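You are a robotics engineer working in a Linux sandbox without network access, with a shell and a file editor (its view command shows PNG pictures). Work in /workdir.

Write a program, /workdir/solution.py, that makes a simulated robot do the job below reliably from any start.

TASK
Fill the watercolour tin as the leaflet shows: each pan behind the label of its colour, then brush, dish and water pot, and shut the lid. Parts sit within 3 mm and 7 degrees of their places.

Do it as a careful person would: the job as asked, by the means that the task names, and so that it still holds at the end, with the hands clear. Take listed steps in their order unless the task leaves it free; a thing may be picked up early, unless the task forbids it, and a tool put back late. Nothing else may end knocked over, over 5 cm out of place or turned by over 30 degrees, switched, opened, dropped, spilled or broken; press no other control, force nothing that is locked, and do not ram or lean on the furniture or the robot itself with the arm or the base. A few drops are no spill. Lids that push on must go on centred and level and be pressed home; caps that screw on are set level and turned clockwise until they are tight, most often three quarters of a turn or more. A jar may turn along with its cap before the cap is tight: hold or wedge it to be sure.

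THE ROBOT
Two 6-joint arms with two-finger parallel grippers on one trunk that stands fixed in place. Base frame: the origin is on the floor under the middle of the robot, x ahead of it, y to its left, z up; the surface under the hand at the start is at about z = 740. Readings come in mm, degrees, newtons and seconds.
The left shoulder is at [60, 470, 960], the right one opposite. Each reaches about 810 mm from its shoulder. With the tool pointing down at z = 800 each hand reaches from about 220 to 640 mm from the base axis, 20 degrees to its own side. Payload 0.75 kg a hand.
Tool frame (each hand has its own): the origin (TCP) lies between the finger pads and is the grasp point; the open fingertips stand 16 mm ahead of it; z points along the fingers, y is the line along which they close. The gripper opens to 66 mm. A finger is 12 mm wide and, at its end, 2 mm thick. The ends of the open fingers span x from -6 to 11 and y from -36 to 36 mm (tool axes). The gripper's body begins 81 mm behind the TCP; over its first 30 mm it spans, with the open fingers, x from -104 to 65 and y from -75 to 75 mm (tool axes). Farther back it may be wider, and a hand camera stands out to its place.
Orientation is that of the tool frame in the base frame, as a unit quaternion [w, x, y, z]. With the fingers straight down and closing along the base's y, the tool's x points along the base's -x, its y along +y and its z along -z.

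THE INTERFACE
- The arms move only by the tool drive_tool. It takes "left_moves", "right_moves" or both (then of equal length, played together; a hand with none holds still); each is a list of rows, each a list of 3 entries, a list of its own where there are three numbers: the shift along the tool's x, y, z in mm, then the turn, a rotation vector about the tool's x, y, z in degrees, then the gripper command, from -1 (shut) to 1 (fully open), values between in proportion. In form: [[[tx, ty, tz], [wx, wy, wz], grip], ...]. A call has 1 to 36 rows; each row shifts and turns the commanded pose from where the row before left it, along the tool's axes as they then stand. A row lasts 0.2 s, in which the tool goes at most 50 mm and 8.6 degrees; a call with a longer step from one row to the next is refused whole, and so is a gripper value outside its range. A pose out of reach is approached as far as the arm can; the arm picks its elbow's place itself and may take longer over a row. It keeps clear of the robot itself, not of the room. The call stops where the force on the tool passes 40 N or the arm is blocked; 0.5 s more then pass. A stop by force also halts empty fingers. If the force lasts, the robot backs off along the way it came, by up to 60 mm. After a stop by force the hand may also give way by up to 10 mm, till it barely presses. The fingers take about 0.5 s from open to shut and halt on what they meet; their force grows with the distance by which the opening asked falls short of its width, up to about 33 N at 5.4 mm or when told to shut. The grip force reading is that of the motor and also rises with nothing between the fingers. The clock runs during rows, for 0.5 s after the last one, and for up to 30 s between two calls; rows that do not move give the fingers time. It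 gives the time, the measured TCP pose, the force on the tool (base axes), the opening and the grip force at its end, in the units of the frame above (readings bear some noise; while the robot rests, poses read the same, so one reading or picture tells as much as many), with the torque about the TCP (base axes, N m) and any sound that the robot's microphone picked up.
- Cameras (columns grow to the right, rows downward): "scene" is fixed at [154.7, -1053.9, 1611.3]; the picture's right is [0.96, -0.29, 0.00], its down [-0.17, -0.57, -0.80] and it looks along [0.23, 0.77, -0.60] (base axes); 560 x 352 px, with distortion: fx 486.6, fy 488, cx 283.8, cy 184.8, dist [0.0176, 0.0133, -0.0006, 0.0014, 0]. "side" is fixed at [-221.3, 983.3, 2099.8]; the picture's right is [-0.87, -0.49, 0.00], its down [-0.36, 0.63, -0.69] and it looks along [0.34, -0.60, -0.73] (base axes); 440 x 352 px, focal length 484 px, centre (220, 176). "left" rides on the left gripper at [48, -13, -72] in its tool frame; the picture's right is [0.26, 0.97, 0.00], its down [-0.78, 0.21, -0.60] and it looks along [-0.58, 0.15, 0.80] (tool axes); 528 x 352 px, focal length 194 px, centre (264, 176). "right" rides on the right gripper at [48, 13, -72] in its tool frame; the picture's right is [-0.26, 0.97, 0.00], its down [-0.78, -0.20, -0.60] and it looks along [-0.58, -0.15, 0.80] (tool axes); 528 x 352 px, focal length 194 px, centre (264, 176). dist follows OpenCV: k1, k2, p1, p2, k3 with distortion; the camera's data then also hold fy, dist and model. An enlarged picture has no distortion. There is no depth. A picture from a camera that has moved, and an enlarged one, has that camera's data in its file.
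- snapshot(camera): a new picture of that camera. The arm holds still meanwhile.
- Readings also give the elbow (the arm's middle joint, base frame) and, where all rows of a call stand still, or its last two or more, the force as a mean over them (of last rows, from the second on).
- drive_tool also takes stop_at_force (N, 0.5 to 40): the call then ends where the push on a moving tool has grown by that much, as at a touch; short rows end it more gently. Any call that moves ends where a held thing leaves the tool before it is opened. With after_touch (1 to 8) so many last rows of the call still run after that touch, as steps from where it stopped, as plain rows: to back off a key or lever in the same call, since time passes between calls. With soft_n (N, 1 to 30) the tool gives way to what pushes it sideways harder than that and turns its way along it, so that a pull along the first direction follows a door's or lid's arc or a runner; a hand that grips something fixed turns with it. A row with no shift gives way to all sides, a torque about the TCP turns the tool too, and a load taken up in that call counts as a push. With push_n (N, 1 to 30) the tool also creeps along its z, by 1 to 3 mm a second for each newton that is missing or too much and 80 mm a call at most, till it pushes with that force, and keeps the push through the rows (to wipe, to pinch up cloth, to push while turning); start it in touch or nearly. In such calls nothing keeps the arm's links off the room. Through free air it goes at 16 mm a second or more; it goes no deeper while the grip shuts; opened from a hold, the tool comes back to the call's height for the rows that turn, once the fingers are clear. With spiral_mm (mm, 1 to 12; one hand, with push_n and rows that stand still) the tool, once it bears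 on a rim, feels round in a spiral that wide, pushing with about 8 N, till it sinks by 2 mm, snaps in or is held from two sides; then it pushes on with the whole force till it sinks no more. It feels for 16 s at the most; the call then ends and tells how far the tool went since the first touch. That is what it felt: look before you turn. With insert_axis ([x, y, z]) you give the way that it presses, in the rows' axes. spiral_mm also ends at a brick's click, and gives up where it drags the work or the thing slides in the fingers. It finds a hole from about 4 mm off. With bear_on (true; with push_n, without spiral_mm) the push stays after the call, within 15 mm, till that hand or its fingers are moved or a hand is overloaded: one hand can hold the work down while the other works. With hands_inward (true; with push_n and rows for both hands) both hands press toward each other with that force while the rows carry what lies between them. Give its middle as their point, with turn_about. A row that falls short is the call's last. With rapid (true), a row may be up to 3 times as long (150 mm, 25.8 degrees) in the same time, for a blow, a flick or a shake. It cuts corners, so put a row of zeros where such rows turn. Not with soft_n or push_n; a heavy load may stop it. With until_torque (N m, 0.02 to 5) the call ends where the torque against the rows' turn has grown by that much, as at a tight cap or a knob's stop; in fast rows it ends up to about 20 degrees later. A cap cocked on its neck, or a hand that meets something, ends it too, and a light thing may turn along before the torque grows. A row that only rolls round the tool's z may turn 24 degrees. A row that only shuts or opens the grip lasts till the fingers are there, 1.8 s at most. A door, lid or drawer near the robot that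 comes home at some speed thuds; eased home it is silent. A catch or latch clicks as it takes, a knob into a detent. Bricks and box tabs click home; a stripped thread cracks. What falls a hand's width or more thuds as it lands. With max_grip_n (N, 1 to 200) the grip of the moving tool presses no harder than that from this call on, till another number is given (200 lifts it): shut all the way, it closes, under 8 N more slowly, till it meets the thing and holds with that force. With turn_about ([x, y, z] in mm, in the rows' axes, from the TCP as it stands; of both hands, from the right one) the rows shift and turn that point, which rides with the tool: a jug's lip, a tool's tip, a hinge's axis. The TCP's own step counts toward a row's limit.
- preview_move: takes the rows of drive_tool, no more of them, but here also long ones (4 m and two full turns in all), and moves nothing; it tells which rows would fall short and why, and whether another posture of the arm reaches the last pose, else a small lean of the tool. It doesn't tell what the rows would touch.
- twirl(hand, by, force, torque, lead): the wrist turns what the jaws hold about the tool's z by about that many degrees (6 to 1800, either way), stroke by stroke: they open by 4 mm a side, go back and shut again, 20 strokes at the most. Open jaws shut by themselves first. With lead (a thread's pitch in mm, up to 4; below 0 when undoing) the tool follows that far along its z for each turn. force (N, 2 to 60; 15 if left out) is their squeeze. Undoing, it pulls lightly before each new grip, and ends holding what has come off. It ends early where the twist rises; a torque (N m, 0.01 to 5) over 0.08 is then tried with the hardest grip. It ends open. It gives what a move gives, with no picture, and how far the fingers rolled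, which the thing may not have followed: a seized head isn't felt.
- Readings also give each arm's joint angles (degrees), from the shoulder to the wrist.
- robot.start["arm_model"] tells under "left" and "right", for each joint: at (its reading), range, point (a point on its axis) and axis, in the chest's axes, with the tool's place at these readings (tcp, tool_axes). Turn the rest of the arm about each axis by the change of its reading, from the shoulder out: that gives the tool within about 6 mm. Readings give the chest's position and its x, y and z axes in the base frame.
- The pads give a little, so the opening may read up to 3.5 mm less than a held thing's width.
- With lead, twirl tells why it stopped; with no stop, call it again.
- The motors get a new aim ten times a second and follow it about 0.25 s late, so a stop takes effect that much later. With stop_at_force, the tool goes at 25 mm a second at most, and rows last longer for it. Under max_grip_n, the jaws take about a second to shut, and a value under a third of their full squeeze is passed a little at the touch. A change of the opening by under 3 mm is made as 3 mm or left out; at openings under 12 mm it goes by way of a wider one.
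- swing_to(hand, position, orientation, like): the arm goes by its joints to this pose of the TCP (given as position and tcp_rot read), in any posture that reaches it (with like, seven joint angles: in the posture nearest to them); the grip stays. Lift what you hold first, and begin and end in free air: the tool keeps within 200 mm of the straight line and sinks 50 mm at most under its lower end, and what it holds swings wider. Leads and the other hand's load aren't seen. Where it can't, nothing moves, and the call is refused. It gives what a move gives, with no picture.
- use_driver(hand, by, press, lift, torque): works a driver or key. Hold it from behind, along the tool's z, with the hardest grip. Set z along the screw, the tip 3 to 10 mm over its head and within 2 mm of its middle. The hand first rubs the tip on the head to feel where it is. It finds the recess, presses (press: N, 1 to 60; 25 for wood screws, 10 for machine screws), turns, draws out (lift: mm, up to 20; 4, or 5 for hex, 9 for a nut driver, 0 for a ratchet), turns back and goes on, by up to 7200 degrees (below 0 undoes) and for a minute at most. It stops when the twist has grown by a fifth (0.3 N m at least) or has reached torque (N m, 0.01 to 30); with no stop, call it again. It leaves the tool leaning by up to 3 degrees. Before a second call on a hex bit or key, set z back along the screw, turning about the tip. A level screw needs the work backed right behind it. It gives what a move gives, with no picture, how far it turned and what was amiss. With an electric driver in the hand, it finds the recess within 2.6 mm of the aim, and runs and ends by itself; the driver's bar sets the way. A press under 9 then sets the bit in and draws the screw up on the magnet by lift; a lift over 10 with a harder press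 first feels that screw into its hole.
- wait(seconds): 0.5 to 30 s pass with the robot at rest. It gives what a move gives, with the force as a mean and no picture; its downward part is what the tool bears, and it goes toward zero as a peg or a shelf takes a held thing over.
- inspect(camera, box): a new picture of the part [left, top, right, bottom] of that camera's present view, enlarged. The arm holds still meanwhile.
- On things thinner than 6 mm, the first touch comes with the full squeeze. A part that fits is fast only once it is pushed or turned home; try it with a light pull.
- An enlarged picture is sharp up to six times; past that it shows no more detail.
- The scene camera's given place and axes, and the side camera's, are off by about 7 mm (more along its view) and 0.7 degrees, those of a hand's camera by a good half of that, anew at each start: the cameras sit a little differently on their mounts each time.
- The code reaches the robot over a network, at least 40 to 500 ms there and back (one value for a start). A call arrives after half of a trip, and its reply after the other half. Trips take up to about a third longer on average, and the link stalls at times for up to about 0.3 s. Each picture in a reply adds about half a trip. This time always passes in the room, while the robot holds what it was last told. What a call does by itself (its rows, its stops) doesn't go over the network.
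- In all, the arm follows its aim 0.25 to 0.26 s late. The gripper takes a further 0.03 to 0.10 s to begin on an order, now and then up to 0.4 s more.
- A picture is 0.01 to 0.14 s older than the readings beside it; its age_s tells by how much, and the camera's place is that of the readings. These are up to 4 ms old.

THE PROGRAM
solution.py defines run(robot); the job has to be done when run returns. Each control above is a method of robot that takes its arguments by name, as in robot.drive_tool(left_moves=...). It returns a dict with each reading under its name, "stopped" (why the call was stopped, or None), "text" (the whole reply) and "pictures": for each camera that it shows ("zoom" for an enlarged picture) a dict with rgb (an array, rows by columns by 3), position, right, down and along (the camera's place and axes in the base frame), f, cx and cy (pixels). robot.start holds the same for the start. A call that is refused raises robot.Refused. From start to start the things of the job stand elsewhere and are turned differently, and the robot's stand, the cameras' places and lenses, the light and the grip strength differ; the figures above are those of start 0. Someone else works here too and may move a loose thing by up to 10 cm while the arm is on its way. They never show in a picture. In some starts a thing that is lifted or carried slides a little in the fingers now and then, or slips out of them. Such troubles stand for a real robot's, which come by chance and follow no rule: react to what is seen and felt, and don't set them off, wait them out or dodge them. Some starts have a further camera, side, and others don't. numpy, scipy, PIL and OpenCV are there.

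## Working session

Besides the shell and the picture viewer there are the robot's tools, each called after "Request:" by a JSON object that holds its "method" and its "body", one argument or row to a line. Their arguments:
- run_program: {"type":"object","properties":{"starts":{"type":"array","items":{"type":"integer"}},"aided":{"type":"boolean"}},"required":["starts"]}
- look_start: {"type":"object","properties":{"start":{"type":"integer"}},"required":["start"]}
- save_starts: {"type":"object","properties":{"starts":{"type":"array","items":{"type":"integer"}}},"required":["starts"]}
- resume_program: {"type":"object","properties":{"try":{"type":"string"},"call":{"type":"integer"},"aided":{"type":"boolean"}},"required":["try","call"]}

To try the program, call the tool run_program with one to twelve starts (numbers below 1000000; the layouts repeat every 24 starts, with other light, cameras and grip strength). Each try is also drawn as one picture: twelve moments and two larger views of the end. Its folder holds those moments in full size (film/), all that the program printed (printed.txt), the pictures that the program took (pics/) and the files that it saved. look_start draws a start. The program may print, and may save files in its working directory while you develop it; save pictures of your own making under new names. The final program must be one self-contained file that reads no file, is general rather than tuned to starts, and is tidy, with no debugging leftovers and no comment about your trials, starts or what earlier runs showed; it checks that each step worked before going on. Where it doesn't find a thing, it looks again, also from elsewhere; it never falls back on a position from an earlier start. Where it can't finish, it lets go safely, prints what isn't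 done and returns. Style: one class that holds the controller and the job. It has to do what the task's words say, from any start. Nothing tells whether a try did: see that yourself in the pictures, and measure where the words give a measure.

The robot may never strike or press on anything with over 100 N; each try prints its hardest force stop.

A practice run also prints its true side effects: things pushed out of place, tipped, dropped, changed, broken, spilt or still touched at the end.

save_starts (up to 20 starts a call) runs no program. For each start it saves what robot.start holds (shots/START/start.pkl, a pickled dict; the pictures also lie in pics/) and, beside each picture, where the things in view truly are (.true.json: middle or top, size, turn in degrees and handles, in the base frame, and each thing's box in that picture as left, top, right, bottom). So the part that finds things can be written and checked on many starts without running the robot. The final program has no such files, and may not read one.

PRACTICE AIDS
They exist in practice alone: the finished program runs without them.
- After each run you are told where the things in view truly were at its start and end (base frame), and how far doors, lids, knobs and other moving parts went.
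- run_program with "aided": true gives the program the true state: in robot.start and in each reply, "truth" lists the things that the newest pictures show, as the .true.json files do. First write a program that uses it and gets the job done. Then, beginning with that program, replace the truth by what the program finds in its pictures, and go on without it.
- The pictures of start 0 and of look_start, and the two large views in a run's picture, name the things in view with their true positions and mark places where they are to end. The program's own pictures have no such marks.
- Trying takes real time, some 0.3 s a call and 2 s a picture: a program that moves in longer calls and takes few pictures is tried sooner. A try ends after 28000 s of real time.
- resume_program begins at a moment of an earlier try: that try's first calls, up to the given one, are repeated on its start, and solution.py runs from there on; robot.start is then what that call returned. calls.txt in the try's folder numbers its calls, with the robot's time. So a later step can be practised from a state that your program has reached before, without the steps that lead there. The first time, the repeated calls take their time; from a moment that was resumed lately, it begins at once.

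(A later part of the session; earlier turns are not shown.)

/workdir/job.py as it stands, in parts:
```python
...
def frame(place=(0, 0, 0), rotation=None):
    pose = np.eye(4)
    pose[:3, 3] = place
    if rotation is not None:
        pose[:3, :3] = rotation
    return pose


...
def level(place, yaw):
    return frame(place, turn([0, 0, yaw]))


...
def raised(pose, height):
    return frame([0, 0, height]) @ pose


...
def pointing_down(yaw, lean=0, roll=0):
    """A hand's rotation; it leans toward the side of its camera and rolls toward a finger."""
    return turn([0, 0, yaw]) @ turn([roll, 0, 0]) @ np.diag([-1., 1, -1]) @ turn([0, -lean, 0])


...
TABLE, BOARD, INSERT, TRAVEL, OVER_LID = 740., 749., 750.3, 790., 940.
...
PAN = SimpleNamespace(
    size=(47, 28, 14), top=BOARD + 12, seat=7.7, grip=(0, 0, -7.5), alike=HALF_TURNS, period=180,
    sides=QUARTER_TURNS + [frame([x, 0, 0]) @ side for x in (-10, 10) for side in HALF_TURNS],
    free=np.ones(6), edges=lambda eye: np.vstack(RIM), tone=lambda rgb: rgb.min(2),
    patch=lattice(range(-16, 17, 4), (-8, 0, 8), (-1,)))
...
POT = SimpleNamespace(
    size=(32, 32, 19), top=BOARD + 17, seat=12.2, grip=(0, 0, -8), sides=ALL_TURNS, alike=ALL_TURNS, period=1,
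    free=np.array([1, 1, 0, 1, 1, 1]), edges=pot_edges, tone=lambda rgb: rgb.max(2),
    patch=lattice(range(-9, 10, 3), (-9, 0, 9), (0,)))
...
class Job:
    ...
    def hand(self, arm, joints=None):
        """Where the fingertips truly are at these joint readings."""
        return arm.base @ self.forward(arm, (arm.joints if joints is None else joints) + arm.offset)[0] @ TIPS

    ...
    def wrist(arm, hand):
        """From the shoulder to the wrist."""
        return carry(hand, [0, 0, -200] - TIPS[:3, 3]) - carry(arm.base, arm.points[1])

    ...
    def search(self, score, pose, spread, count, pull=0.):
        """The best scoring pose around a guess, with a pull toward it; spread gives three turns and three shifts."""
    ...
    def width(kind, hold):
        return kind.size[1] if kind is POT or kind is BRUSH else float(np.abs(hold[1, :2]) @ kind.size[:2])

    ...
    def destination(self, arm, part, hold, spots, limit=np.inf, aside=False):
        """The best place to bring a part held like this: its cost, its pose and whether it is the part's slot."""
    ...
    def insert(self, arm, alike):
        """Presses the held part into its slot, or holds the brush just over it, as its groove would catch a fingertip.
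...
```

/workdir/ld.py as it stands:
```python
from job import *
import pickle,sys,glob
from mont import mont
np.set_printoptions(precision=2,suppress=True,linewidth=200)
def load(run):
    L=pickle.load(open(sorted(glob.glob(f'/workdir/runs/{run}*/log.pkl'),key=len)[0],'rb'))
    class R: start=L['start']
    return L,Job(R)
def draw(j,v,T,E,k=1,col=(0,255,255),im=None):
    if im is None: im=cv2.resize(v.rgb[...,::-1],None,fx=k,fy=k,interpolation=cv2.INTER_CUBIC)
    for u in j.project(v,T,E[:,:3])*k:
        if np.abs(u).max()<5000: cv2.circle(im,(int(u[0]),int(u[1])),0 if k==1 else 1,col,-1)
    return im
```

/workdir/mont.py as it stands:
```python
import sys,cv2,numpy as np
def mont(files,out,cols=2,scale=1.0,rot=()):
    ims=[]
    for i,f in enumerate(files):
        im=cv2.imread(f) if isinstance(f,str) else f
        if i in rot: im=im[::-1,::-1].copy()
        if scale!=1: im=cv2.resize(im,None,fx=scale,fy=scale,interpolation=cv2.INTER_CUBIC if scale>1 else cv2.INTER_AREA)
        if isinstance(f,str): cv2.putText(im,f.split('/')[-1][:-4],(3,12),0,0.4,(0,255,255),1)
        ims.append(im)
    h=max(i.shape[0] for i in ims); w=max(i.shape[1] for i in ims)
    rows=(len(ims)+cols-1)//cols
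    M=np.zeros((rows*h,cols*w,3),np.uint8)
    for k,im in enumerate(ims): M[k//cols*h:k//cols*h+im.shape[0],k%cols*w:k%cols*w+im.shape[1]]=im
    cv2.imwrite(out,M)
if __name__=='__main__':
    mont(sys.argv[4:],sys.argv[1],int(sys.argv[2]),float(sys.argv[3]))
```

```bash
cd /workdir && grep -n "plan\|INSTALL\|HOME\|BASE\|offsets\|TROUBLE" runs/060_start21/trace.txt | cut -c1-200
```

```text
7:[14 v5 21s] offsets [-0.5  1.8 -3.2  1.8  4.5 -1.4] [204.39 194.27 197.97]
14:[26 v11 45s] offsets [-1.2  0.5 -1.1  3.9  0.3  0.5] [171.41 165.04 168.44]
23:[40 v17 88s] BASE ['[0. 0. 0.] [ 0.  0. -0.]', '[13.4  8.4  0.1] [-0.   0.   0.9]']
24:[40 v17 88s] INSTALL blue
25:[40 v17 88s]  plan 0 26.0 ('left', 15, 0) 40.00000000000001 0.1s
44:[68 v25 129s]  HOME blue [0.6 0.2 0.3] [ 0.  -0.1  0.2] TRUE [527.0, 100.0, 751.0] tilt 0 off [ 0.4 -0.1] dyaw 0.0 tin [536.0, -1.0] -86.0
45:[68 v25 129s] INSTALL teal
46:[68 v25 129s]  plan 0 48.2 ('left', 25, 180) 40.0 0.3s
47:[68 v25 129s]  plan 45 36.3 ('left', 0, 180) 40.0 0.2s
62:[86 v31 161s] INSTALL teal
63:[86 v31 161s]  plan 0 47.6 ('left', 25, 180) 40.0 0.3s
64:[86 v31 161s]  plan 45 47.6 ('left', 25, 180) 40.0 0.2s
83:[115 v39 199s]  HOME teal [0.4 0.6 0.4] [ 0.1 -0.1 -0. ] TRUE [532.0, 48.0, 751.0] tilt 0 off [0.7 1.3] dyaw 0.0 tin [536.0, -2.0] -86.0
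84:[115 v39 199s] INSTALL green
85:[115 v39 199s]  plan 0 216.3 ('right', 40, 90) 59.00000000000001 0.3s
86:[115 v39 199s]  plan 45 57.1 ('right', 0, 180) 40.0 0.3s
98:[134 v45 234s] INSTALL green
99:[134 v45 234s]  plan 0 216.2 ('right', 40, 90) 59.00000000000001 0.3s
100:[134 v45 234s]  plan 48 96.7 ('right', 15, 180) 40.0 0.3s
112:[152 v51 262s] INSTALL green
113:[152 v51 262s]  plan 0 215.9 ('right', 40, 90) 59.00000000000001 0.3s
114:[152 v51 262s]  plan 46 116.3 ('right', 0, 180) 40.0 0.3s
126:[170 v57 289s] INSTALL green
127:[170 v57 289s]  plan 0 222.0 ('right', 40, 90) 59.00000000000001 0.3s
128:[170 v57 289s]  plan 47 160.7 ('right', 0, 180) 40.0 0.3s
142:[188 v63 316s] INSTALL green
143:[188 v63 316s]  plan 0 219.1 ('right', 40, 90) 59.00000000000001 0.3s
144:[188 v63 316s]  plan 47 198.5 ('right', 0, 0) 40.00000000000001 0.3s
162:[206 v69 352s] INSTALL green
163:[206 v69 352s]  plan 0 237.5 ('right', 40, -90) 54.00000000000001 0.3s
164:[206 v69 352s]  plan 47 235.9 ('right', 40, -90) 59.00000000000001 0.2s
193:[258 v81 421s]  HOME green [0.6 0.1 0.2] [ 0.1 -0.   0.1] TRUE [537.0, 3.0, 751.0] tilt 0 off [ 0.9 -0.3] dyaw 0.0 tin [539.0, 4.0] -86.0
194:[258 v81 421s] INSTALL brown
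195:[258 v81 421s]  plan 0 240 None None 0.2s
196:[258 v81 421s]  plan 49 48.2 ('left', 0, 0) 40.00000000000001 0.3s
211:[278 v87 458s] INSTALL brown
212:[278 v87 458s]  plan 0 89.0 ('right', 35, 180) 40.0 0.3s
213:[278 v87 458s]  plan 50 88.1 ('left', 0, 0) 40.00000000000001 0.3s
231:[296 v93 486s] INSTALL brown
232:[296 v93 486s]  plan 0 89.0 ('right', 35, 180) 40.0 0.3s
233:[296 v93 486s]  plan 50 89.0 ('right', 35, 180) 40.0 0.3s
255:[328 v101 533s]  HOME brown [-0.2  0.5  0.2] [ 0.  0. -0.] TRUE [542.0, -46.0, 751.0] tilt 0 off [-0.8  1.3] dyaw 0.0 tin [539.0, 4.0] -86.0
256:[328 v101 533s] INSTALL white
257:[328 v101 533s]  plan 0 240 None None 0.3s
258:[328 v101 533s]  plan 54 47.6 ('left', 0, 0) 40.00000000000001 0.3s
273:[348 v107 570s] INSTALL white
274:[348 v107 570s]  plan 0 33.8 ('right', 20, 180) 40.00000000000001 0.2s
296:[379 v115 618s]  HOME white [ 0.1 -0.4  0.3] [ 0.  -0.  -0.3] TRUE [548.0, -96.0, 751.0] tilt 0 off [0.4 0.7] dyaw 0.0 tin [542.0, 6.0] -86.0
297:[379 v115 618s] INSTALL yellow
298:[379 v115 618s]  plan 0 4.4 ('left', 0, 0) 40.00000000000001 0.0s
320:[408 v123 660s]  HOME yellow [-0.2 -0.2  0.1] [-0.  -0.   0.1] TRUE [488.0, 103.0, 751.0] tilt 0 off [ 0.3 -0.2] dyaw 1.0 tin [542.0, 5.0] -86.0
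321:[408 v123 660s] INSTALL orange
322:[408 v123 660s]  plan 0 21.8 ('left', 15, 0) 40.00000000000001 0.1s
338:[437 v131 698s]  HOME orange [0.1 0.2 0.1] [-0.   0.   0.1] TRUE [492.0, 52.0, 751.0] tilt 0 off [0.5 0.2] dyaw 0.0 tin [542.0, 5.0] -86.0
339:[437 v131 698s] INSTALL red
340:[437 v131 698s]  plan 0 45.3 ('left', 25, 0) 40.00000000000001 0.3s
341:[437 v131 698s]  plan 70 36.1 ('left', 0, 0) 40.00000000000001 0.3s
356:[459 v137 735s] INSTALL red
357:[459 v137 735s]  plan 0 45.2 ('left', 25, 0) 40.00000000000001 0.3s
358:[459 v137 735s]  plan 64 45.2 ('left', 25, 0) 40.00000000000001 0.3s
374:[489 v145 776s]  HOME red [0.4 0.4 0.3] [ 0.  -0.1  0.1] TRUE [496.0, 1.0, 751.0] tilt 0 off [-0.   0.6] dyaw -1.0 tin [542.0, 5.0] -85.0
375:[489 v145 776s] INSTALL pink
376:[489 v145 776s]  plan 0 240 None None 0.2s
377:[489 v145 776s]  plan 62 48.8 ('left', 0, 0) 40.00000000000001 0.2s
389:[507 v151 805s] INSTALL pink
390:[507 v151 805s]  plan 0 22.2 ('right', 15, 180) 40.0 0.1s
409:[538 v159 849s]  HOME pink [0.1 0.4 0. ] [ 0.  -0.  -0.1] TRUE [500.0, -49.0, 751.0] tilt 0 off [-0.8  0.3] dyaw 0.0 tin [542.0, 5.0] -85.0
410:[538 v159 849s] INSTALL purple
411:[538 v159 849s]  plan 0 4.7 ('right', 0, 180) 40.0 0.0s
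433:[567 v167 890s]  HOME purple [-0.2  0.3  0.1] [ 0.  0. -0.] TRUE [504.0, -99.0, 751.0] tilt 0 off [-1.5 -0.1] dyaw 0.0 tin [542.0, 5.0] -85.0
434:[567 v167 890s] INSTALL brush
435:[567 v167 890s]  plan 0 240 None None 0.3s
436:[567 v167 890s]  plan 16 54.3 ('right', 8, 0) 24 0.3s
458:[585 v173 921s] INSTALL brush
459:[585 v173 921s]  plan 0 45.9 ('left', 20, 180) 24 0.4s
460:[585 v173 921s]  plan 16 45.9 ('left', 20, 180) 24 0.4s
482:[610 v181 965s]  HOME brush [-0.3 -0.3  0.6] [-0.  -0.4 -0.3] TRUE [589.0, 69.0, 753.0] tilt 90 off [0.4 0.6] dyaw 0.0 tin [542.0, 5.0] -85.0
483:[610 v181 965s] INSTALL dish
484:[610 v181 965s]  plan 0 240 None None 0.1s
485:[610 v181 965s]  plan 50 36.5 ('right', 0, 180) 46.4 0.1s
497:[629 v187 999s] INSTALL dish
498:[629 v187 999s]  plan 0 240 None None 0.1s
499:[629 v187 999s]  plan 54 76.4 ('right', 0, 180) 46.4 0.1s
511:[650 v193 1031s] INSTALL dish
512:[650 v193 1031s]  plan 0 240 None None 0.1s
513:[650 v193 1031s]  plan 54 116.4 ('right', 0, 180) 46.4 0.1s
525:[668 v199 1058s] INSTALL dish
526:[668 v199 1058s]  plan 0 240 None None 0.1s
527:[668 v199 1058s]  plan 54 162.8 ('right', 0, 90) 56.00000000000001 0.1s
545:[686 v205 1087s] INSTALL dish
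546:[686 v205 1087s]  plan 0 240 None None 0.1s
547:[686 v205 1087s]  plan 60 202.8 ('right', 0, 180) 46.4 0.1s
559:[704 v211 1116s] INSTALL dish
560:[704 v211 1116s]  plan 0 240 None None 0.1s
561:[704 v211 1116s]  plan 54 240 None None 0.1s
562:[704 v211 1116s] TROUBLE no hand can take it 66.1
563:[706 v211 1119s] INSTALL dish
565:[708 v212 1122s]  plan 0 240 None None 0.1s
566:[708 v212 1122s]  plan 54 240 None None 0.1s
567:[708 v212 1122s] TROUBLE no hand can take it 66.1
568:[710 v212 1126s] INSTALL dish
570:[712 v213 1128s]  plan 0 240 None None 0.1s
571:[712 v213 1128s]  plan 54 239.4 ('right', 0, 180) 46.4 0.1s
583:[731 v219 1157s] INSTALL dish
584:[731 v219 1157s]  plan 0 240 None None 0.1s
585:[731 v219 1157s]  plan 54 240 None None 0.1s
586:[731 v219 1157s] TROUBLE no hand can take it 66.1
587:[733 v219 1160s] INSTALL dish
589:[735 v220 1163s]  plan 0 240 None None 0.1s
590:[735 v220 1163s]  plan 54 240 None None 0.1s
591:[735 v220 1163s] TROUBLE no hand can take it 66.1
592:[737 v220 1167s] INSTALL dish
594:[739 v221 1169s]  plan 0 240 None None 0.1s
595:[739 v221 1169s]  plan 54 240 None None 0.1s
596:[739 v221 1169s] TROUBLE no hand can take it 66.1
597:[741 v221 1173s] INSTALL dish
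599:[743 v222 1175s]  plan 0 240 None None 0.1s
600:[743 v222 1175s]  plan 54 240 None None 0.1s
601:[743 v222 1175s] TROUBLE no hand can take it 66.1
602:[745 v222 1179s] INSTALL dish
604:[747 v223 1181s]  plan 0 240 None None 0.1s
605:[747 v223 1181s]  plan 54 240 None None 0.1s
606:[747 v223 1181s] TROUBLE no hand can take it 66.1
607:[749 v223 1185s] INSTALL dish
609:[751 v224 1187s]  plan 0 240 None None 0.1s
610:[751 v224 1187s]  plan 54 240 None None 0.1s
611:[751 v224 1187s] TROUBLE no hand can take it 66.1
```

```bash
cd /workdir && awk '/INSTALL white/,/INSTALL yellow/' runs/060_start20/trace.txt | cut -c1-330 | grep -v see_hold | head -60; grep -n " plan\|INSTALL\|LETGO" runs/060_start20/trace.txt | cut -c1-150
```

```text
[221 v69 331s] INSTALL white
[221 v69 331s]  plan 0 240 None None 0.2s
[221 v69 331s]  plan 45 38.2 ('left', 0, 0) 40.00000000000001 0.2s
[224 v70 340s]   part see_loose 128 1.0 0.35 [1.4 0.8 2.5] [-0.  -0.   0.1] z763.5
[225 v70 343s]   ease take z771.0 [-0.2  0.7  0.3] [-4.1, 3.1, -1.8] 
[226 v71 343s]   part see_loose 120 0.94 0.36 [-0.3  0.2  0.4] [-0.  0. -0.] z763.9
[227 v71 346s]   ease take z756.4 [ 0.5 -0.1 -0.6] [-0.9, 1.5, -1.0] 
[228 v71 347s]   lower -0.6 last 0 
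[234 v74 353s]   tin see_both OK 397 0.95 0.33 [1.6 2.  0.2] [ 0.2  0.3 -0.1] z750.6 tilt0.2
[236 v74 358s]   ease set_down z743.1 [ 1.  -0.3  4.6] [-7.7, 13.1, 0.2] 
[239 v74 363s]   LETGO calls 3 rose 33.8 at [-192.7 -117.5   -1.9] tilt 0
[240 v75 363s]   part see_loose 128 1.0 0.36 [ 0.  -0.1 -0.5] [-0.  -0.   0.1] z753.5
[240 v75 363s] INSTALL white
[240 v75 363s]  plan 0 63.1 ('right', 8, 90) 59.000000000000014 0.4s
[240 v75 363s]  plan 45 63.1 ('right', 8, 90) 59.000000000000014 0.4s
[243 v76 373s]   part see_loose 128 1.0 0.35 [0.7 0.5 1. ] [-0.  -0.   0.1] z754.6
[244 v76 376s]   ease take z762.8 [1.3 0.6 0.9] [3.6, 5.8, -1.8] 
[245 v77 376s]   part see_loose 123 0.96 0.33 [ 0. -0.  0.] [-0.   0.   0.1] z754.6
[246 v77 378s]   ease take z747.8 [0.1 0.2 0.3] [-3.5, -4.7, -0.3] 
[247 v77 379s]   lower 0.3 last 0 
[253 v80 386s]   tin see_both OK 348 0.92 0.34 [-2.  -2.6 -0.4] [-0.2 -0.2  0.1] z750.2 tilt0.1
[255 v80 390s]   ease insert z768.8 [-1.3 -0.4 -0.4] [-0.7, -0.5, -0.5] 
[257 v82 390s]   tin see_both OK 214 0.94 0.35 [0.2 0.1 0.1] [-0.   0.1  0.1] z750.1 tilt0.1
[266 v82 399s]   lower 0.6 last -3.5 (-0.2 0.5 0.2|2) (0.5 -0.3 -1.3|2) (0.0 -0.5 -0.8|2) (-0.5 -0.8 -0.2|3) (-0.4 -0.2 0.5|3) (-0.1 -0.2 1.4|4) (0.0 -0.2 3.5|6) (0.7 0.2 6.0|9)
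[269 v82 408s]   LETGO calls 3 rose 34.7 at [0.  0.7 0.6] tilt 8
[270 v83 408s]   tin see_slot OK 157 0.83 0.3 [-5.5  0.1  0.2] [ 0.   0.1 -0.4] z750.3 tilt0.1
[270 v83 408s]   seat white 127 0.99 margin 0.071 [-0.4  0.2  0.3] [0.2 0.  0. ]
[270 v83 408s]  HOME white [-0.4  0.2  0.3] [0.2 0.  0. ] TRUE [548.0, -142.0, 751.0] tilt 0 off [-0.9 -0.5] dyaw 0.0 tin [514.0, -47.0] -69.0
[270 v83 408s] INSTALL yellow
24:[40 v17 83s] INSTALL blue
25:[40 v17 83s]  plan 0 25.7 ('left', 15, 0) 40.00000000000001 0.1s
46:[69 v24 121s]   LETGO calls 3 rose 33.7 at [1.4 0.7 0.8] tilt 16
50:[70 v25 121s] INSTALL teal
51:[70 v25 121s]  plan 0 47.6 ('left', 25, 0) 40.00000000000001 0.3s
52:[70 v25 121s]  plan 45 35.8 ('left', 0, 0) 40.00000000000001 0.2s
64:[87 v30 148s]   LETGO calls 3 rose 34.8 at [ -69.  -116.3   -4.7] tilt 0
66:[88 v31 148s] INSTALL teal
67:[88 v31 148s]  plan 0 46.7 ('left', 25, 0) 40.00000000000001 0.3s
68:[88 v31 148s]  plan 45 46.7 ('left', 25, 0) 40.00000000000001 0.3s
82:[115 v38 181s]   LETGO calls 3 rose 34.2 at [ 0.7 -0.3  1.7] tilt 25
86:[116 v39 181s] INSTALL green
87:[116 v39 181s]  plan 0 72.5 ('right', 15, 90) 59.00000000000001 0.3s
88:[116 v39 181s]  plan 45 37.3 ('right', 0, 180) 40.0 0.2s
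98:[135 v44 214s]   LETGO calls 3 rose 35.6 at [ -90.2 -115.8   -4. ] tilt 0
100:[136 v45 214s] INSTALL green
101:[136 v45 214s]  plan 0 72.4 ('right', 15, 90) 59.00000000000001 0.3s
102:[136 v45 214s]  plan 45 72.4 ('right', 15, 90) 59.00000000000001 0.3s
131:[173 v54 259s]   LETGO calls 3 rose 36.1 at [-0.1 -0.9  0.9] tilt 14
135:[174 v55 259s] INSTALL brown
136:[174 v55 259s]  plan 0 240 None None 0.3s
137:[174 v55 259s]  plan 45 36.8 ('left', 0, 180) 40.0 0.2s
150:[192 v60 292s]   LETGO calls 3 rose 35.2 at [-170.1 -117.3   -4.6] tilt 0
152:[193 v61 292s] INSTALL brown
153:[193 v61 292s]  plan 0 72.4 ('right', 15, -90) 59.00000000000001 0.4s
154:[193 v61 292s]  plan 45 72.4 ('right', 15, -90) 59.00000000000001 0.4s
176:[220 v68 331s]   LETGO calls 3 rose 35.1 at [0.  1.4 1.1] tilt 15
180:[221 v69 331s] INSTALL white
181:[221 v69 331s]  plan 0 240 None None 0.2s
182:[221 v69 331s]  plan 45 38.2 ('left', 0, 0) 40.00000000000001 0.2s
195:[239 v74 363s]   LETGO calls 3 rose 33.8 at [-192.7 -117.5   -1.9] tilt 0
197:[240 v75 363s] INSTALL white
198:[240 v75 363s]  plan 0 63.1 ('right', 8, 90) 59.000000000000014 0.4s
199:[240 v75 363s]  plan 45 63.1 ('right', 8, 90) 59.000000000000014 0.4s
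221:[269 v82 408s]   LETGO calls 3 rose 34.7 at [0.  0.7 0.6] tilt 8
225:[270 v83 408s] INSTALL yellow
226:[270 v83 408s]  plan 0 15.2 ('left', 8, 0) 40.000000000000014 0.1s
245:[298 v90 447s]   LETGO calls 3 rose 36.0 at [1.3 0.5 2. ] tilt 8
249:[299 v91 447s] INSTALL orange
250:[299 v91 447s]  plan 0 27.7 ('left', 20, 0) 40.000000000000014 0.1s
272:[327 v98 481s]   LETGO calls 3 rose 34.5 at [1.3 0.  0.3] tilt 20
276:[328 v99 481s] INSTALL red
277:[328 v99 481s]  plan 0 83.9 ('left', 35, 0) 40.00000000000001 0.3s
278:[328 v99 481s]  plan 48 39.6 ('left', 0, 0) 40.00000000000001 0.3s
294:[345 v104 508s]   LETGO calls 3 rose 35.6 at [-90.5 -71.6  -3.7] tilt 1
296:[346 v105 508s] INSTALL red
297:[346 v105 508s]  plan 0 13.6 ('right', 8, 180) 40.00000000000001 0.1s
310:[377 v112 549s]   LETGO calls 3 rose 34.6 at [-0.3  0.5  0.4] tilt 8
314:[378 v113 549s] INSTALL pink
315:[378 v113 549s]  plan 0 240 None None 0.2s
316:[378 v113 549s]  plan 48 39.9 ('left', 0, 180) 40.0 0.2s
332:[396 v118 582s]   LETGO calls 3 rose 32.7 at [-143.2  -72.5   -3.8] tilt 0
334:[397 v119 582s] INSTALL pink
335:[397 v119 582s]  plan 0 3.4 ('right', 0, 0) 40.00000000000001 0.0s
348:[427 v126 624s]   LETGO calls 3 rose 34.2 at [-0.8  0.8  2.4] tilt 0
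352:[428 v127 624s] INSTALL purple
353:[428 v127 624s]  plan 0 5.8 ('right', 0, 180) 40.0 0.0s
369:[459 v134 664s]   LETGO calls 3 rose 35.2 at [0.1 1.5 0.8] tilt 2
373:[460 v135 664s] INSTALL brush
374:[460 v135 664s]  plan 0 85.5 ('right', 18, 3) 24 0.2s
375:[460 v135 664s]  plan 14 40.4 ('right', 10, 0) 24 0.2s
385:[482 v140 703s]   LETGO calls 3 rose 35.2 at [ -60.8 -170.4   -7.4] tilt 0
387:[483 v141 703s] INSTALL brush
388:[483 v141 703s]  plan 0 32.0 ('left', 20, 180) 24 0.4s
401:[508 v148 739s]   LETGO calls 3 rose 33.9 at [ 0.  -0.4  3.4] tilt 23
405:[510 v149 743s] INSTALL dish
406:[510 v149 743s]  plan 0 59.4 ('right', 30, 90) 56.00000000000001 0.1s
407:[510 v149 743s]  plan 47 37.3 ('right', 0, 180) 46.4 0.1s
420:[528 v154 775s]   LETGO calls 3 rose 35.9 at [-131.1 -170.1   -2.3] tilt 0
422:[529 v155 775s] INSTALL dish
423:[529 v155 775s]  plan 0 58.8 ('right', 30, 90) 56.00000000000001 0.2s
424:[529 v155 775s]  plan 48 58.8 ('right', 30, 90) 56.00000000000001 0.2s
459:[565 v167 823s]   LETGO calls 3 rose 33.9 at [-0.4  1.8  1. ] tilt 30
466:[570 v170 831s] INSTALL pot
467:[570 v170 831s]  plan 0 33.3 ('right', 25, 180) 44 0.5s
480:[598 v177 865s]   LETGO calls 3 rose 35.8 at [-0.4  1.  -0.1] tilt 25
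539:[632 v199 921s] INSTALL brown
545:[637 v201 933s]  plan 0 116.2 ('right', 15, -90) 54.00000000000001 0.0s
546:[637 v201 933s]  plan 50 116.2 ('right', 15, -90) 54.00000000000001 0.1s
549:[641 v202 939s] INSTALL brown
555:[645 v204 945s]  plan 0 119.1 ('right', 15, -90) 54.00000000000001 0.1s
556:[645 v204 945s]  plan 50 124.4 ('right', 15, -90) 54.00000000000001 0.1s
```

```bash
cd /workdir && cat > t5.py <<'E'
from ld import *
L,j=load('060_start20')
prev=None
for i,v in enumerate(L['views']):
    t=v.truth.get('brown')
    if t and (t['centre'],t['tilt'])!=prev:
        prev=(t['centre'],t['tilt']); print(i,v.call,v.tag,prev,v.truth['tin']['centre'])
a=j.arms[1]
print(a.points,a.axes,a.limits,a.zero)
best=0
for q2 in range(-60,100,1):
    q=np.array([0,30,q2,0,60,0.]); h=j.hand(a,q); print(q2,round(norm(j.wrist(a,h)),1),end=' | ') if q2%4==0 else 0
E
python t5.py
```

```text
0 5 cal look_from_above ([490.0, 279.0, 756.0], 0) [517.0, -57.0, 747.0]
58 184 brown see_hold ([490.0, 278.0, 785.0], 0) [516.0, -55.0, 747.0]
59 186 brown see_hold ([407.0, 33.0, 794.0], 0) [516.0, -55.0, 747.0]
61 193 brown confirm ([362.0, 13.0, 747.0], 0) [516.0, -55.0, 747.0]
64 203 brown see_hold ([361.0, 12.0, 774.0], 0) [516.0, -55.0, 747.0]
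65 205 brown see_hold ([501.0, -116.0, 788.0], 1) [516.0, -55.0, 747.0]
67 209 brown see_hold ([530.0, -105.0, 764.0], 1) [516.0, -55.0, 747.0]
68 210 brown see_both ([531.0, -105.0, 764.0], 1) [516.0, -55.0, 747.0]
69 221 brown see_slot ([532.0, -100.0, 751.0], 0) [516.0, -52.0, 747.0]
83 270 white see_slot ([531.0, -96.0, 754.0], 8) [514.0, -47.0, 747.0]
135 460 purple see_slot ([532.0, -96.0, 754.0], 8) [514.0, -46.0, 747.0]
[[  59.9 -470.   911.8]
 [  59.9 -470.   959.9]
 [ 132.4 -408.  1250.5]
 [ 284.4 -278.1 1253.2]
 [ 360.4 -213.2 1254.6]
 [ 359.6 -214.1 1149.9]] [[ 0.    0.    1.  ]
 [-0.65  0.76  0.  ]
 [-0.65  0.76  0.  ]
 [ 0.76  0.65  0.01]
 [-0.65  0.76 -0.  ]
 [-0.01 -0.01 -1.  ]] [[-175.  175.]
 [-104.   70.]
 [   2.  178.]
 [-175.  175.]
 [-105.  126.]
 [-175.  175.]] [40.52  6.94 82.27 -0.08 91.45 40.44]
-60 492.2 | -56 504.2 | -52 515.6 | -48 526.4 | -44 536.5 | -40 546.0 | -36 554.8 | -32 562.9 | -28 570.3 | -24 577.1 | -20 583.2 | -16 588.5 | -12 593.1 | -8 597.0 | -4 600.2 | 0 602.6 | 4 604.3 | 8 605.3 | 12 605.5 | 16 605.0 | 20 603.8 | 24 601.8 | 28 599.1 | 32 595.7 | 36 591.5 | 40 586.6 | 44 581.0 | 48 574.7 | 52 567.7 | 56 560.0 | 60 551.6 | 64 542.6 | 68 532.8 | 72 522.5 | 76 511.5 | 80 499.9 | 84 487.6 | 88 474.8 | 92 461.4 | 96 447.4 | 
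```

```bash
cd /workdir && cat jumps.py; cat > t5.py <<'E'
from ld import *
import re,json,os
lay={}
for d in sorted(glob.glob('runs/*_start*/trace.txt')):
    n=int(d.split('start')[1].split('/')[0])
    for l in open(d):
        m=re.search(r'SURVEY.*TRUE \[(.*?)\] (\S+)',l)
        if m: lay.setdefault(n%24,[]).append((n,[float(a) for a in m[1].split(',')][:2],float(m[2]))); break
for k in sorted(lay): print(k,lay[k][-1],{(tuple(b),c) for a,b,c in lay[k]})
E
python t5.py; grep -l "plan" runs/05[0-9]*/trace.txt | wc -l; grep -h -c " 5[49]\.0" runs/05[68]*/trace.txt | tr '\n' ' '
```

```text
import sys,glob,pickle,numpy as np
sys.path.insert(0,'/workdir')
from job import *
for r in sys.argv[1:]:
  for d in sorted(glob.glob(f'runs/{r}_start*')):
    try: L=pickle.load(open(d+'/log.pkl','rb'))
    except Exception as e: continue
    out=[]; prev={}; tags=[]; ptin=None
    for i,v in enumerate(L['views']):
        tag=v.tag.split(' ')[0]; tags.append(tag)
        for n,t in v.truth.items():
            if n not in SLOTS and n!='tin' and n!='board': continue
            if n=='board': continue
            p=np.array(t['centre'])
            if n in prev:
                q,k,tq=prev[n]
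                if t is not tq and t!=tq:
                    dd=np.linalg.norm(p-q)
                    handled=n in tags[max(k-1,0):]
                    intin=p[2]<754 and q[2]<754 and n!='tin'
                    if dd>(3.5 if n=='tin' else 4) and not handled and not intin: out.append(f'{n}:{dd:.0f}@v{k}-{i}({tags[k]}>{v.tag})')
                    prev[n]=(p,i,t)
            else: prev[n]=(p,i,t)
    print(d[5:],' '.join(out))
0 (240, [475.0, 2.0], -72.0) {((475.0, 2.0), -72.0)}
1 (217, [413.0, -17.0], -86.0) {((413.0, -17.0), -86.0)}
2 (218, [435.0, 37.0], -86.0) {((435.0, 37.0), -86.0)}
3 (219, [425.0, -3.0], -100.0) {((425.0, -3.0), -100.0)}
4 (220, [435.0, -159.0], -88.0) {((435.0, -159.0), -88.0)}
5 (245, [496.0, -10.0], -85.0) {((496.0, -10.0), -85.0)}
6 (246, [485.0, 0.0], -105.0) {((485.0, 0.0), -105.0)}
7 (247, [480.0, -5.0], -95.0) {((480.0, -5.0), -95.0)}
8 (248, [446.0, -154.0], -84.0) {((446.0, -154.0), -84.0), ((446.0, -153.0), -84.0)}
9 (225, [416.0, -58.0], -94.0) {((416.0, -57.0), -94.0), ((418.0, -60.0), -93.0), ((416.0, -58.0), -94.0)}
10 (250, [507.0, -8.0], -86.0) {((507.0, -8.0), -86.0)}
11 (227, [412.0, -51.0], -83.0) {((412.0, -51.0), -83.0)}
12 (252, [460.0, 55.0], -114.0) {((460.0, 55.0), -114.0)}
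13 (253, [465.0, -99.0], -113.0) {((465.0, -99.0), -113.0)}
14 (254, [480.0, -6.0], -79.0) {((480.0, -5.0), -79.0), ((480.0, -6.0), -79.0)}
15 (231, [403.0, 54.0], -110.0) {((403.0, 54.0), -110.0)}
16 (256, [489.0, 6.0], -74.0) {((489.0, 6.0), -74.0)}
17 (233, [460.0, -65.0], -83.0) {((460.0, -65.0), -83.0)}
18 (234, [448.0, 57.0], -91.0) {((448.0, 57.0), -91.0)}
19 (211, [463.0, -5.0], -85.0) {((463.0, -5.0), -85.0)}
20 (20, [517.0, -57.0], -69.0) {((517.0, -57.0), -69.0)}
21 (21, [535.0, -1.0], -86.0) {((535.0, -1.0), -86.0)}
66
0 1 3 0 0 1 0 27 4 0 23 5 0 2 1 0 1 2 0 1 1 5 0 3 
```

```bash
cd /workdir && python jumps.py '0[45]?' 2>&1 | grep -o "^[0-9_a-z]* \|tin:[0-9]*@[^ ]* [a-z_]*" | tr '\n' ' ' | grep -o "[0-9]*_start[0-9]*  \(tin:[^ ]* [a-z_]* \)\+" | grep -E "tin:([1-9][0-9]|1[0-9][0-9])" | cut -c1-200 | head -40; for f in runs/05[68]*/trace.txt; do awk -v f=$f '/INSTALL/{n=$NF} / plan /{p=$0} /HOME/{ if (p ~ / 5[469]\.0/ && n!="dish" && p!="") print f, n, p; p=""}' $f; done | cut -c1-170
```

```text
041_start62  tin:53@v83-176(yellow>lid look_from_above 
042_start78  tin:45@v159-178(pot>lid look_from_above 
042_start82  tin:49@v187-188(lid>lid look_from_above 
043_start96  tin:52@v0-33(cal>teal look_from_above tin:51@v33-34(teal>teal look_from_above 
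043_start98  tin:83@v0-23(cal>blue look_from_above 
044_start108  tin:48@v154-175(pot>lid look_from_above 
044_start110  tin:53@v101-178(pink>lid look_from_above 
044_start112  tin:4@v33-61(teal>brown verify tin:53@v155-184(dish>lid look_from_above 
044_start120  tin:47@v101-184(pink>lid look_from_above 
045_start136  tin:44@v191-192(lid>lid look_from_above 
047_start132  tin:51@v75-190(orange>lid look_from_above 
047_start134  tin:51@v100-202(red>lid look_from_above 
047_start144  tin:51@v169-272(purple>lid look_from_above 
048_start154  tin:59@v171-190(pot>lid look_from_above 
048_start156  tin:50@v162-163(lid>lid look_from_above 
051_start177  tin:29@v0-23(cal>brown confirm tin:48@v23-24(brown>brown confirm tin:4@v24-68(brown>white look_from_above 
054_start204  tin:57@v165-166(lid>lid look_from_above 
054_start205  tin:5@v0-23(cal>blue confirm tin:50@v23-24(blue>blue confirm 
054_start206  tin:50@v111-189(red>lid look_from_above 
054_start208  tin:5@v47-61(green>brown see_slot tin:49@v166-188(pot>lid look_from_above 
055_start219  tin:83@v0-24(cal>blue confirm 
055_start220  tin:19@v0-40(cal>green see_hold tin:19@v40-42(green>green look_from_above tin:5@v42-43(green>green see_hold tin:7@v43-46(green>green see_hold tin:8@v46-49(green>green see_hold tin:7@v51-
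056_start228  tin:54@v101-168(pink>lid look_from_above 
runs/056_start232/trace.txt brown [165 v53 272s]  plan 50 72.9 ('right', 15, 90) 59.00000000000001 1.0s
runs/058_start256/trace.txt brown [162 v53 266s]  plan 50 72.8 ('right', 15, 90) 59.00000000000001 0.7s
```

```bash
cd /workdir && cat > t5.py <<'E'
from ld import *
import time
L,j=load('060_start21')
LAY={0:(475,2,-72),1:(413,-17,-86),2:(435,37,-86),3:(425,-3,-100),4:(435,-159,-88),5:(496,-10,-85),6:(485,0,-105),7:(480,-5,-95),8:(446,-154,-84),9:(416,-58,-94),10:(507,-8,-86),11:(412,-51,-83),12:(460,55,-114),13:(465,-99,-113),14:(480,-6,-79),15:(403,54,-110),16:(489,6,-74),17:(460,-65,-83),18:(448,57,-91),19:(463,-5,-85),20:(517,-57,-69),21:(535,-1,-86),22:(480,30,-86),23:(378,-113,-86)}
def effort(part):
    kind=part.kind; best=(240,'')
    for arm,side,lean in product(j.arms,kind.sides[:1] if kind is POT else kind.sides,(0,8,15,20,25,30,35,40)):
        g=side@raised(frame(kind.grip,pointing_down(0,lean)),5*np.sin(np.radians(lean)))
        w=j.width(kind,inv(g))
        if kind is PAN and w>30: continue
        c=.6*(w-kind.size[1])+1.1*abs(side[0,3]-kind.sides[0][0,3])
        m,pl,_=j.destination(arm,part,inv(g),[],best[0]-c)
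        if pl is not None: best=(c+m,f'{arm.name[0]}{lean}')
    return best
def row(x,y,yaw):
    j.tin=level([x,y,INSERT],yaw); out=[]
    for p in j.parts: p.seated=False
    for p in j.parts: out.append(effort(p)); p.seated=True
    return out
if __name__=='__main__':
  for k,(x,y,yaw) in LAY.items():
    for dx in (0,-35) if x>=475 else (0,):
        t=time.time(); r=row(x+dx,y,yaw); print(f'{k:2} {x+dx} {y:4} {yaw:4}',' '.join(f'{c:3.0f}{s:3}' for c,s in r),f'{time.time()-t:.1f}s')
E
python t5.py; python - <<'E'
import pickle,sys
sys.path.insert(0,'/workdir')
from job import *
for r in '043_start96 043_start98 051_start177 054_start205 055_start219 055_start220'.split():
    L=pickle.load(open(f'/workdir/runs/{r}/log.pkl','rb')); prev=None; o=[]
    for i,v in enumerate(L['views']):
        t=v.truth['tin']
        if prev is None or norm(np.array(t['centre'])-prev)>12: prev=np.array(t['centre']); o.append((i,t['name'],t['centre'],t['yaw']))
    print(r,o)
E
```

```text
 0 475    2  -72   3l0    8l0   21l20  29r25  15r8    3l0    0l0   15l15   2r0    5r0   11l0   47r30  21r20 0.3s
 0 440    2  -72   3l0    0l0   15l15  10r8    5r0    3l0    0l0    2r0    2r0    5r0    2l0   27r20  15r15 0.3s
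 1 413  -17  -86   4l0    1l0    7r0    1r0    4r0    4l0    1l0    1r0    1r0    4r0   11l0   15r8    1r0  0.3s
 2 435   37  -86   4l0    1l0    1l0    9r8    4r0    4l0    1l0    1l0    1r0    4r0    3l0   48r30  15r8  0.3s
 3 425   -3 -100   5l0    1l0    9r8    1r0    4r0    4l0    1l0    1l0    0r0    3r0   12l0   16r8    2r0  0.3s
 4 435 -159  -88   1r0    1r0    2r0    2r0    5r0    1r0    1r0    1r0    2r0    5r0    3r0   13r0    0r0  0.4s
 5 496  -10  -85   4l0   17l15  53l30  17r15   5r0    4l0    9l8   16r15   1r0    5r0   22l15  62r35  16r15 0.3s
 5 461  -10  -85   4l0    9l8   21l20   7r0    5r0    4l0    1l0    7r0    1r0    4r0   15l8   27r20   9r8  0.3s
 6 485    0 -105  14l8   29l25  26r25   9r8    4r0    5l0    2l0   16r15   0r0    3r0   25l8   65r20   6r0  0.4s
 6 450    0 -105   5l0   10l8   16r15   0r0    3r0    5l0    2l0    6l0    0r0    3r0   16l8   23r15   2r0  0.3s
 7 480   -5  -95   5l0   17l15  21r20   9r8    4r0    4l0    1l0   16r15   1r0    4r0   22l15  48r30   9r8  0.3s
 7 445   -5  -95   4l0    7l0   16r15   1r0    4r0    4l0    1l0    7r0    1r0    4r0   16l8   22r15   1r0  0.3s
 8 446 -154  -84   1r0    2r0    2r0    2r0    5r0    1r0    1r0    2r0    2r0    5r0   11r8   13r0    0r0  0.4s
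 9 416  -58  -94   4l0    9r8    1r0    1r0    4r0    4l0    1r0    1r0    1r0    4r0   19r15  13r0    1r0  0.4s
10 507   -8  -86   7l0   22l20  68l35  23r20  14r8    4l0    9l8   21l20   7r0    4r0   24l8   78r40  21r20 0.4s
10 472   -8  -86   4l0    9l8   22r20  10r8    5r0    4l0    1l0    9r8    1r0    4r0   15l8   32r25   9r8  0.3s
11 412  -51  -83   3l0    9l8    1r0    1r0    5r0    3l0    0l0    1r0    1r0    4r0   12l8   13r0    1r0  0.3s
12 460   55 -114   5l0    3l0    5l0   16r15   3r0    5l0    3l0    2l0    2l0    3r0   13l0   32l25  11r8  0.3s
13 465  -99 -113  26r25   8r8    0r0    0r0    3r0   20r20   8r8    0r0    0r0    3r0   19r15  12r0    2r0  0.4s
14 480   -6  -79   4l0    9l8   26l25  18r15   5r0    3l0    0l0   10r8    2r0    5r0   15l8   47r30  16r15 0.2s
14 445   -6  -79   4l0    1l0   16l15   2r0    5r0    3l0    0l0    1r0    2r0    5r0   11l0   27r20   9r8  0.3s
15 403   54 -110   5l0    2l0    2l0    2l0    3r0    5l0    2l0    2l0    0r0    1l0    4l0   22l15   3r0  0.2s
16 489    6  -74   3l0    9l8   21l20  67l35  22r15   3l0    0l0   15l15   6r0    5r0   15l8   62r35  26r25 0.3s
16 454    6  -74   3l0    0l0   16l15  18r15   5r0    3l0    0l0    8l8    2r0    5r0    2l0   32r25  16r15 0.3s
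17 460  -65  -83  13l8   17r15   1r0    2r0    5r0    3l0    1r0    1r0    2r0    5r0   26l20  14r8    0r0  0.3s
18 448   57  -91   4l0    1l0    1l0   16l15   7r0    4l0    1l0    1l0    7l0    4r0    3l0   48l30  22r20 0.2s
19 463   -5  -85   4l0    9l8   21l20  10r8    5r0    4l0    1l0    9r8    1r0    4r0   15l8   32r25   9r8  0.3s
20 517  -57  -69  20l15  27l25 152l40  94r20  75r0   12l8   18r15   2r0    3r0    5r0   34l25  31r25  20r20 0.5s
20 482  -57  -69   8l0   21l20  18r15   3r0    5r0    3l0    2r0    2r0    3r0    5r0   21l15  26r20  15r15 0.2s
21 535   -1  -86  21l15  40l25 153l40 110r25  27r20   4l0   17l15  37l25  17r15   5r0   29l15 240     30r25 0.4s
21 500   -1  -86   4l0   17l15  53l30  23r20   6r0    4l0    7l0   21l20   7r0    4r0   22l15  78r40  21r20 0.3s
22 480   30  -86   4l0    1l0   16l15  23r20  13r8    4l0    1l0    9l8    9r8    4r0   12l0  148r40  21r20 0.3s
22 445   30  -86   4l0    1l0    9l8    9r8    4r0    4l0    1l0    1l0    1r0    4r0    3l0   48r30  15r8  0.3s
23 378 -113  -86   1r0    1r0    1r0    1r0    5r0    1r0    1r0    1r0    1r0    4r0    2r0   13r0    1r0  0.3s
043_start96 [(0, 'watercolour tin', [475.0, 2.0, 747.0], -72.0), (33, 'watercolour tin', [458.0, -13.0, 794.0], -89.0), (34, 'watercolour tin', [437.0, -14.0, 747.0], -78.0)]
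043_start98 [(0, 'watercolour tin', [435.0, 37.0, 747.0], -86.0), (23, 'watercolour tin', [512.0, 68.0, 747.0], -82.0)]
051_start177 [(0, 'watercolour tin', [416.0, -57.0, 747.0], -94.0), (23, 'watercolour tin', [445.0, -52.0, 747.0], -97.0), (24, 'watercolour tin', [492.0, -44.0, 747.0], -100.0)]
054_start205 [(0, 'watercolour tin', [465.0, -99.0, 747.0], -113.0), (24, 'watercolour tin', [518.0, -113.0, 747.0], -114.0)]
055_start219 [(0, 'watercolour tin', [425.0, -3.0, 747.0], -100.0), (24, 'watercolour tin', [506.0, -22.0, 747.0], -95.0)]
055_start220 [(0, 'watercolour tin', [435.0, -159.0, 747.0], -88.0), (40, 'watercolour tin', [439.0, -159.0, 766.0], -88.0), (42, 'watercolour tin', [438.0, -160.0, 747.0], -87.0), (46, 'watercolour tin', [443.0, -171.0, 747.0], -87.0), (52, 'watercolour tin', [451.0, -185.0, 747.0], -88.0)]
```

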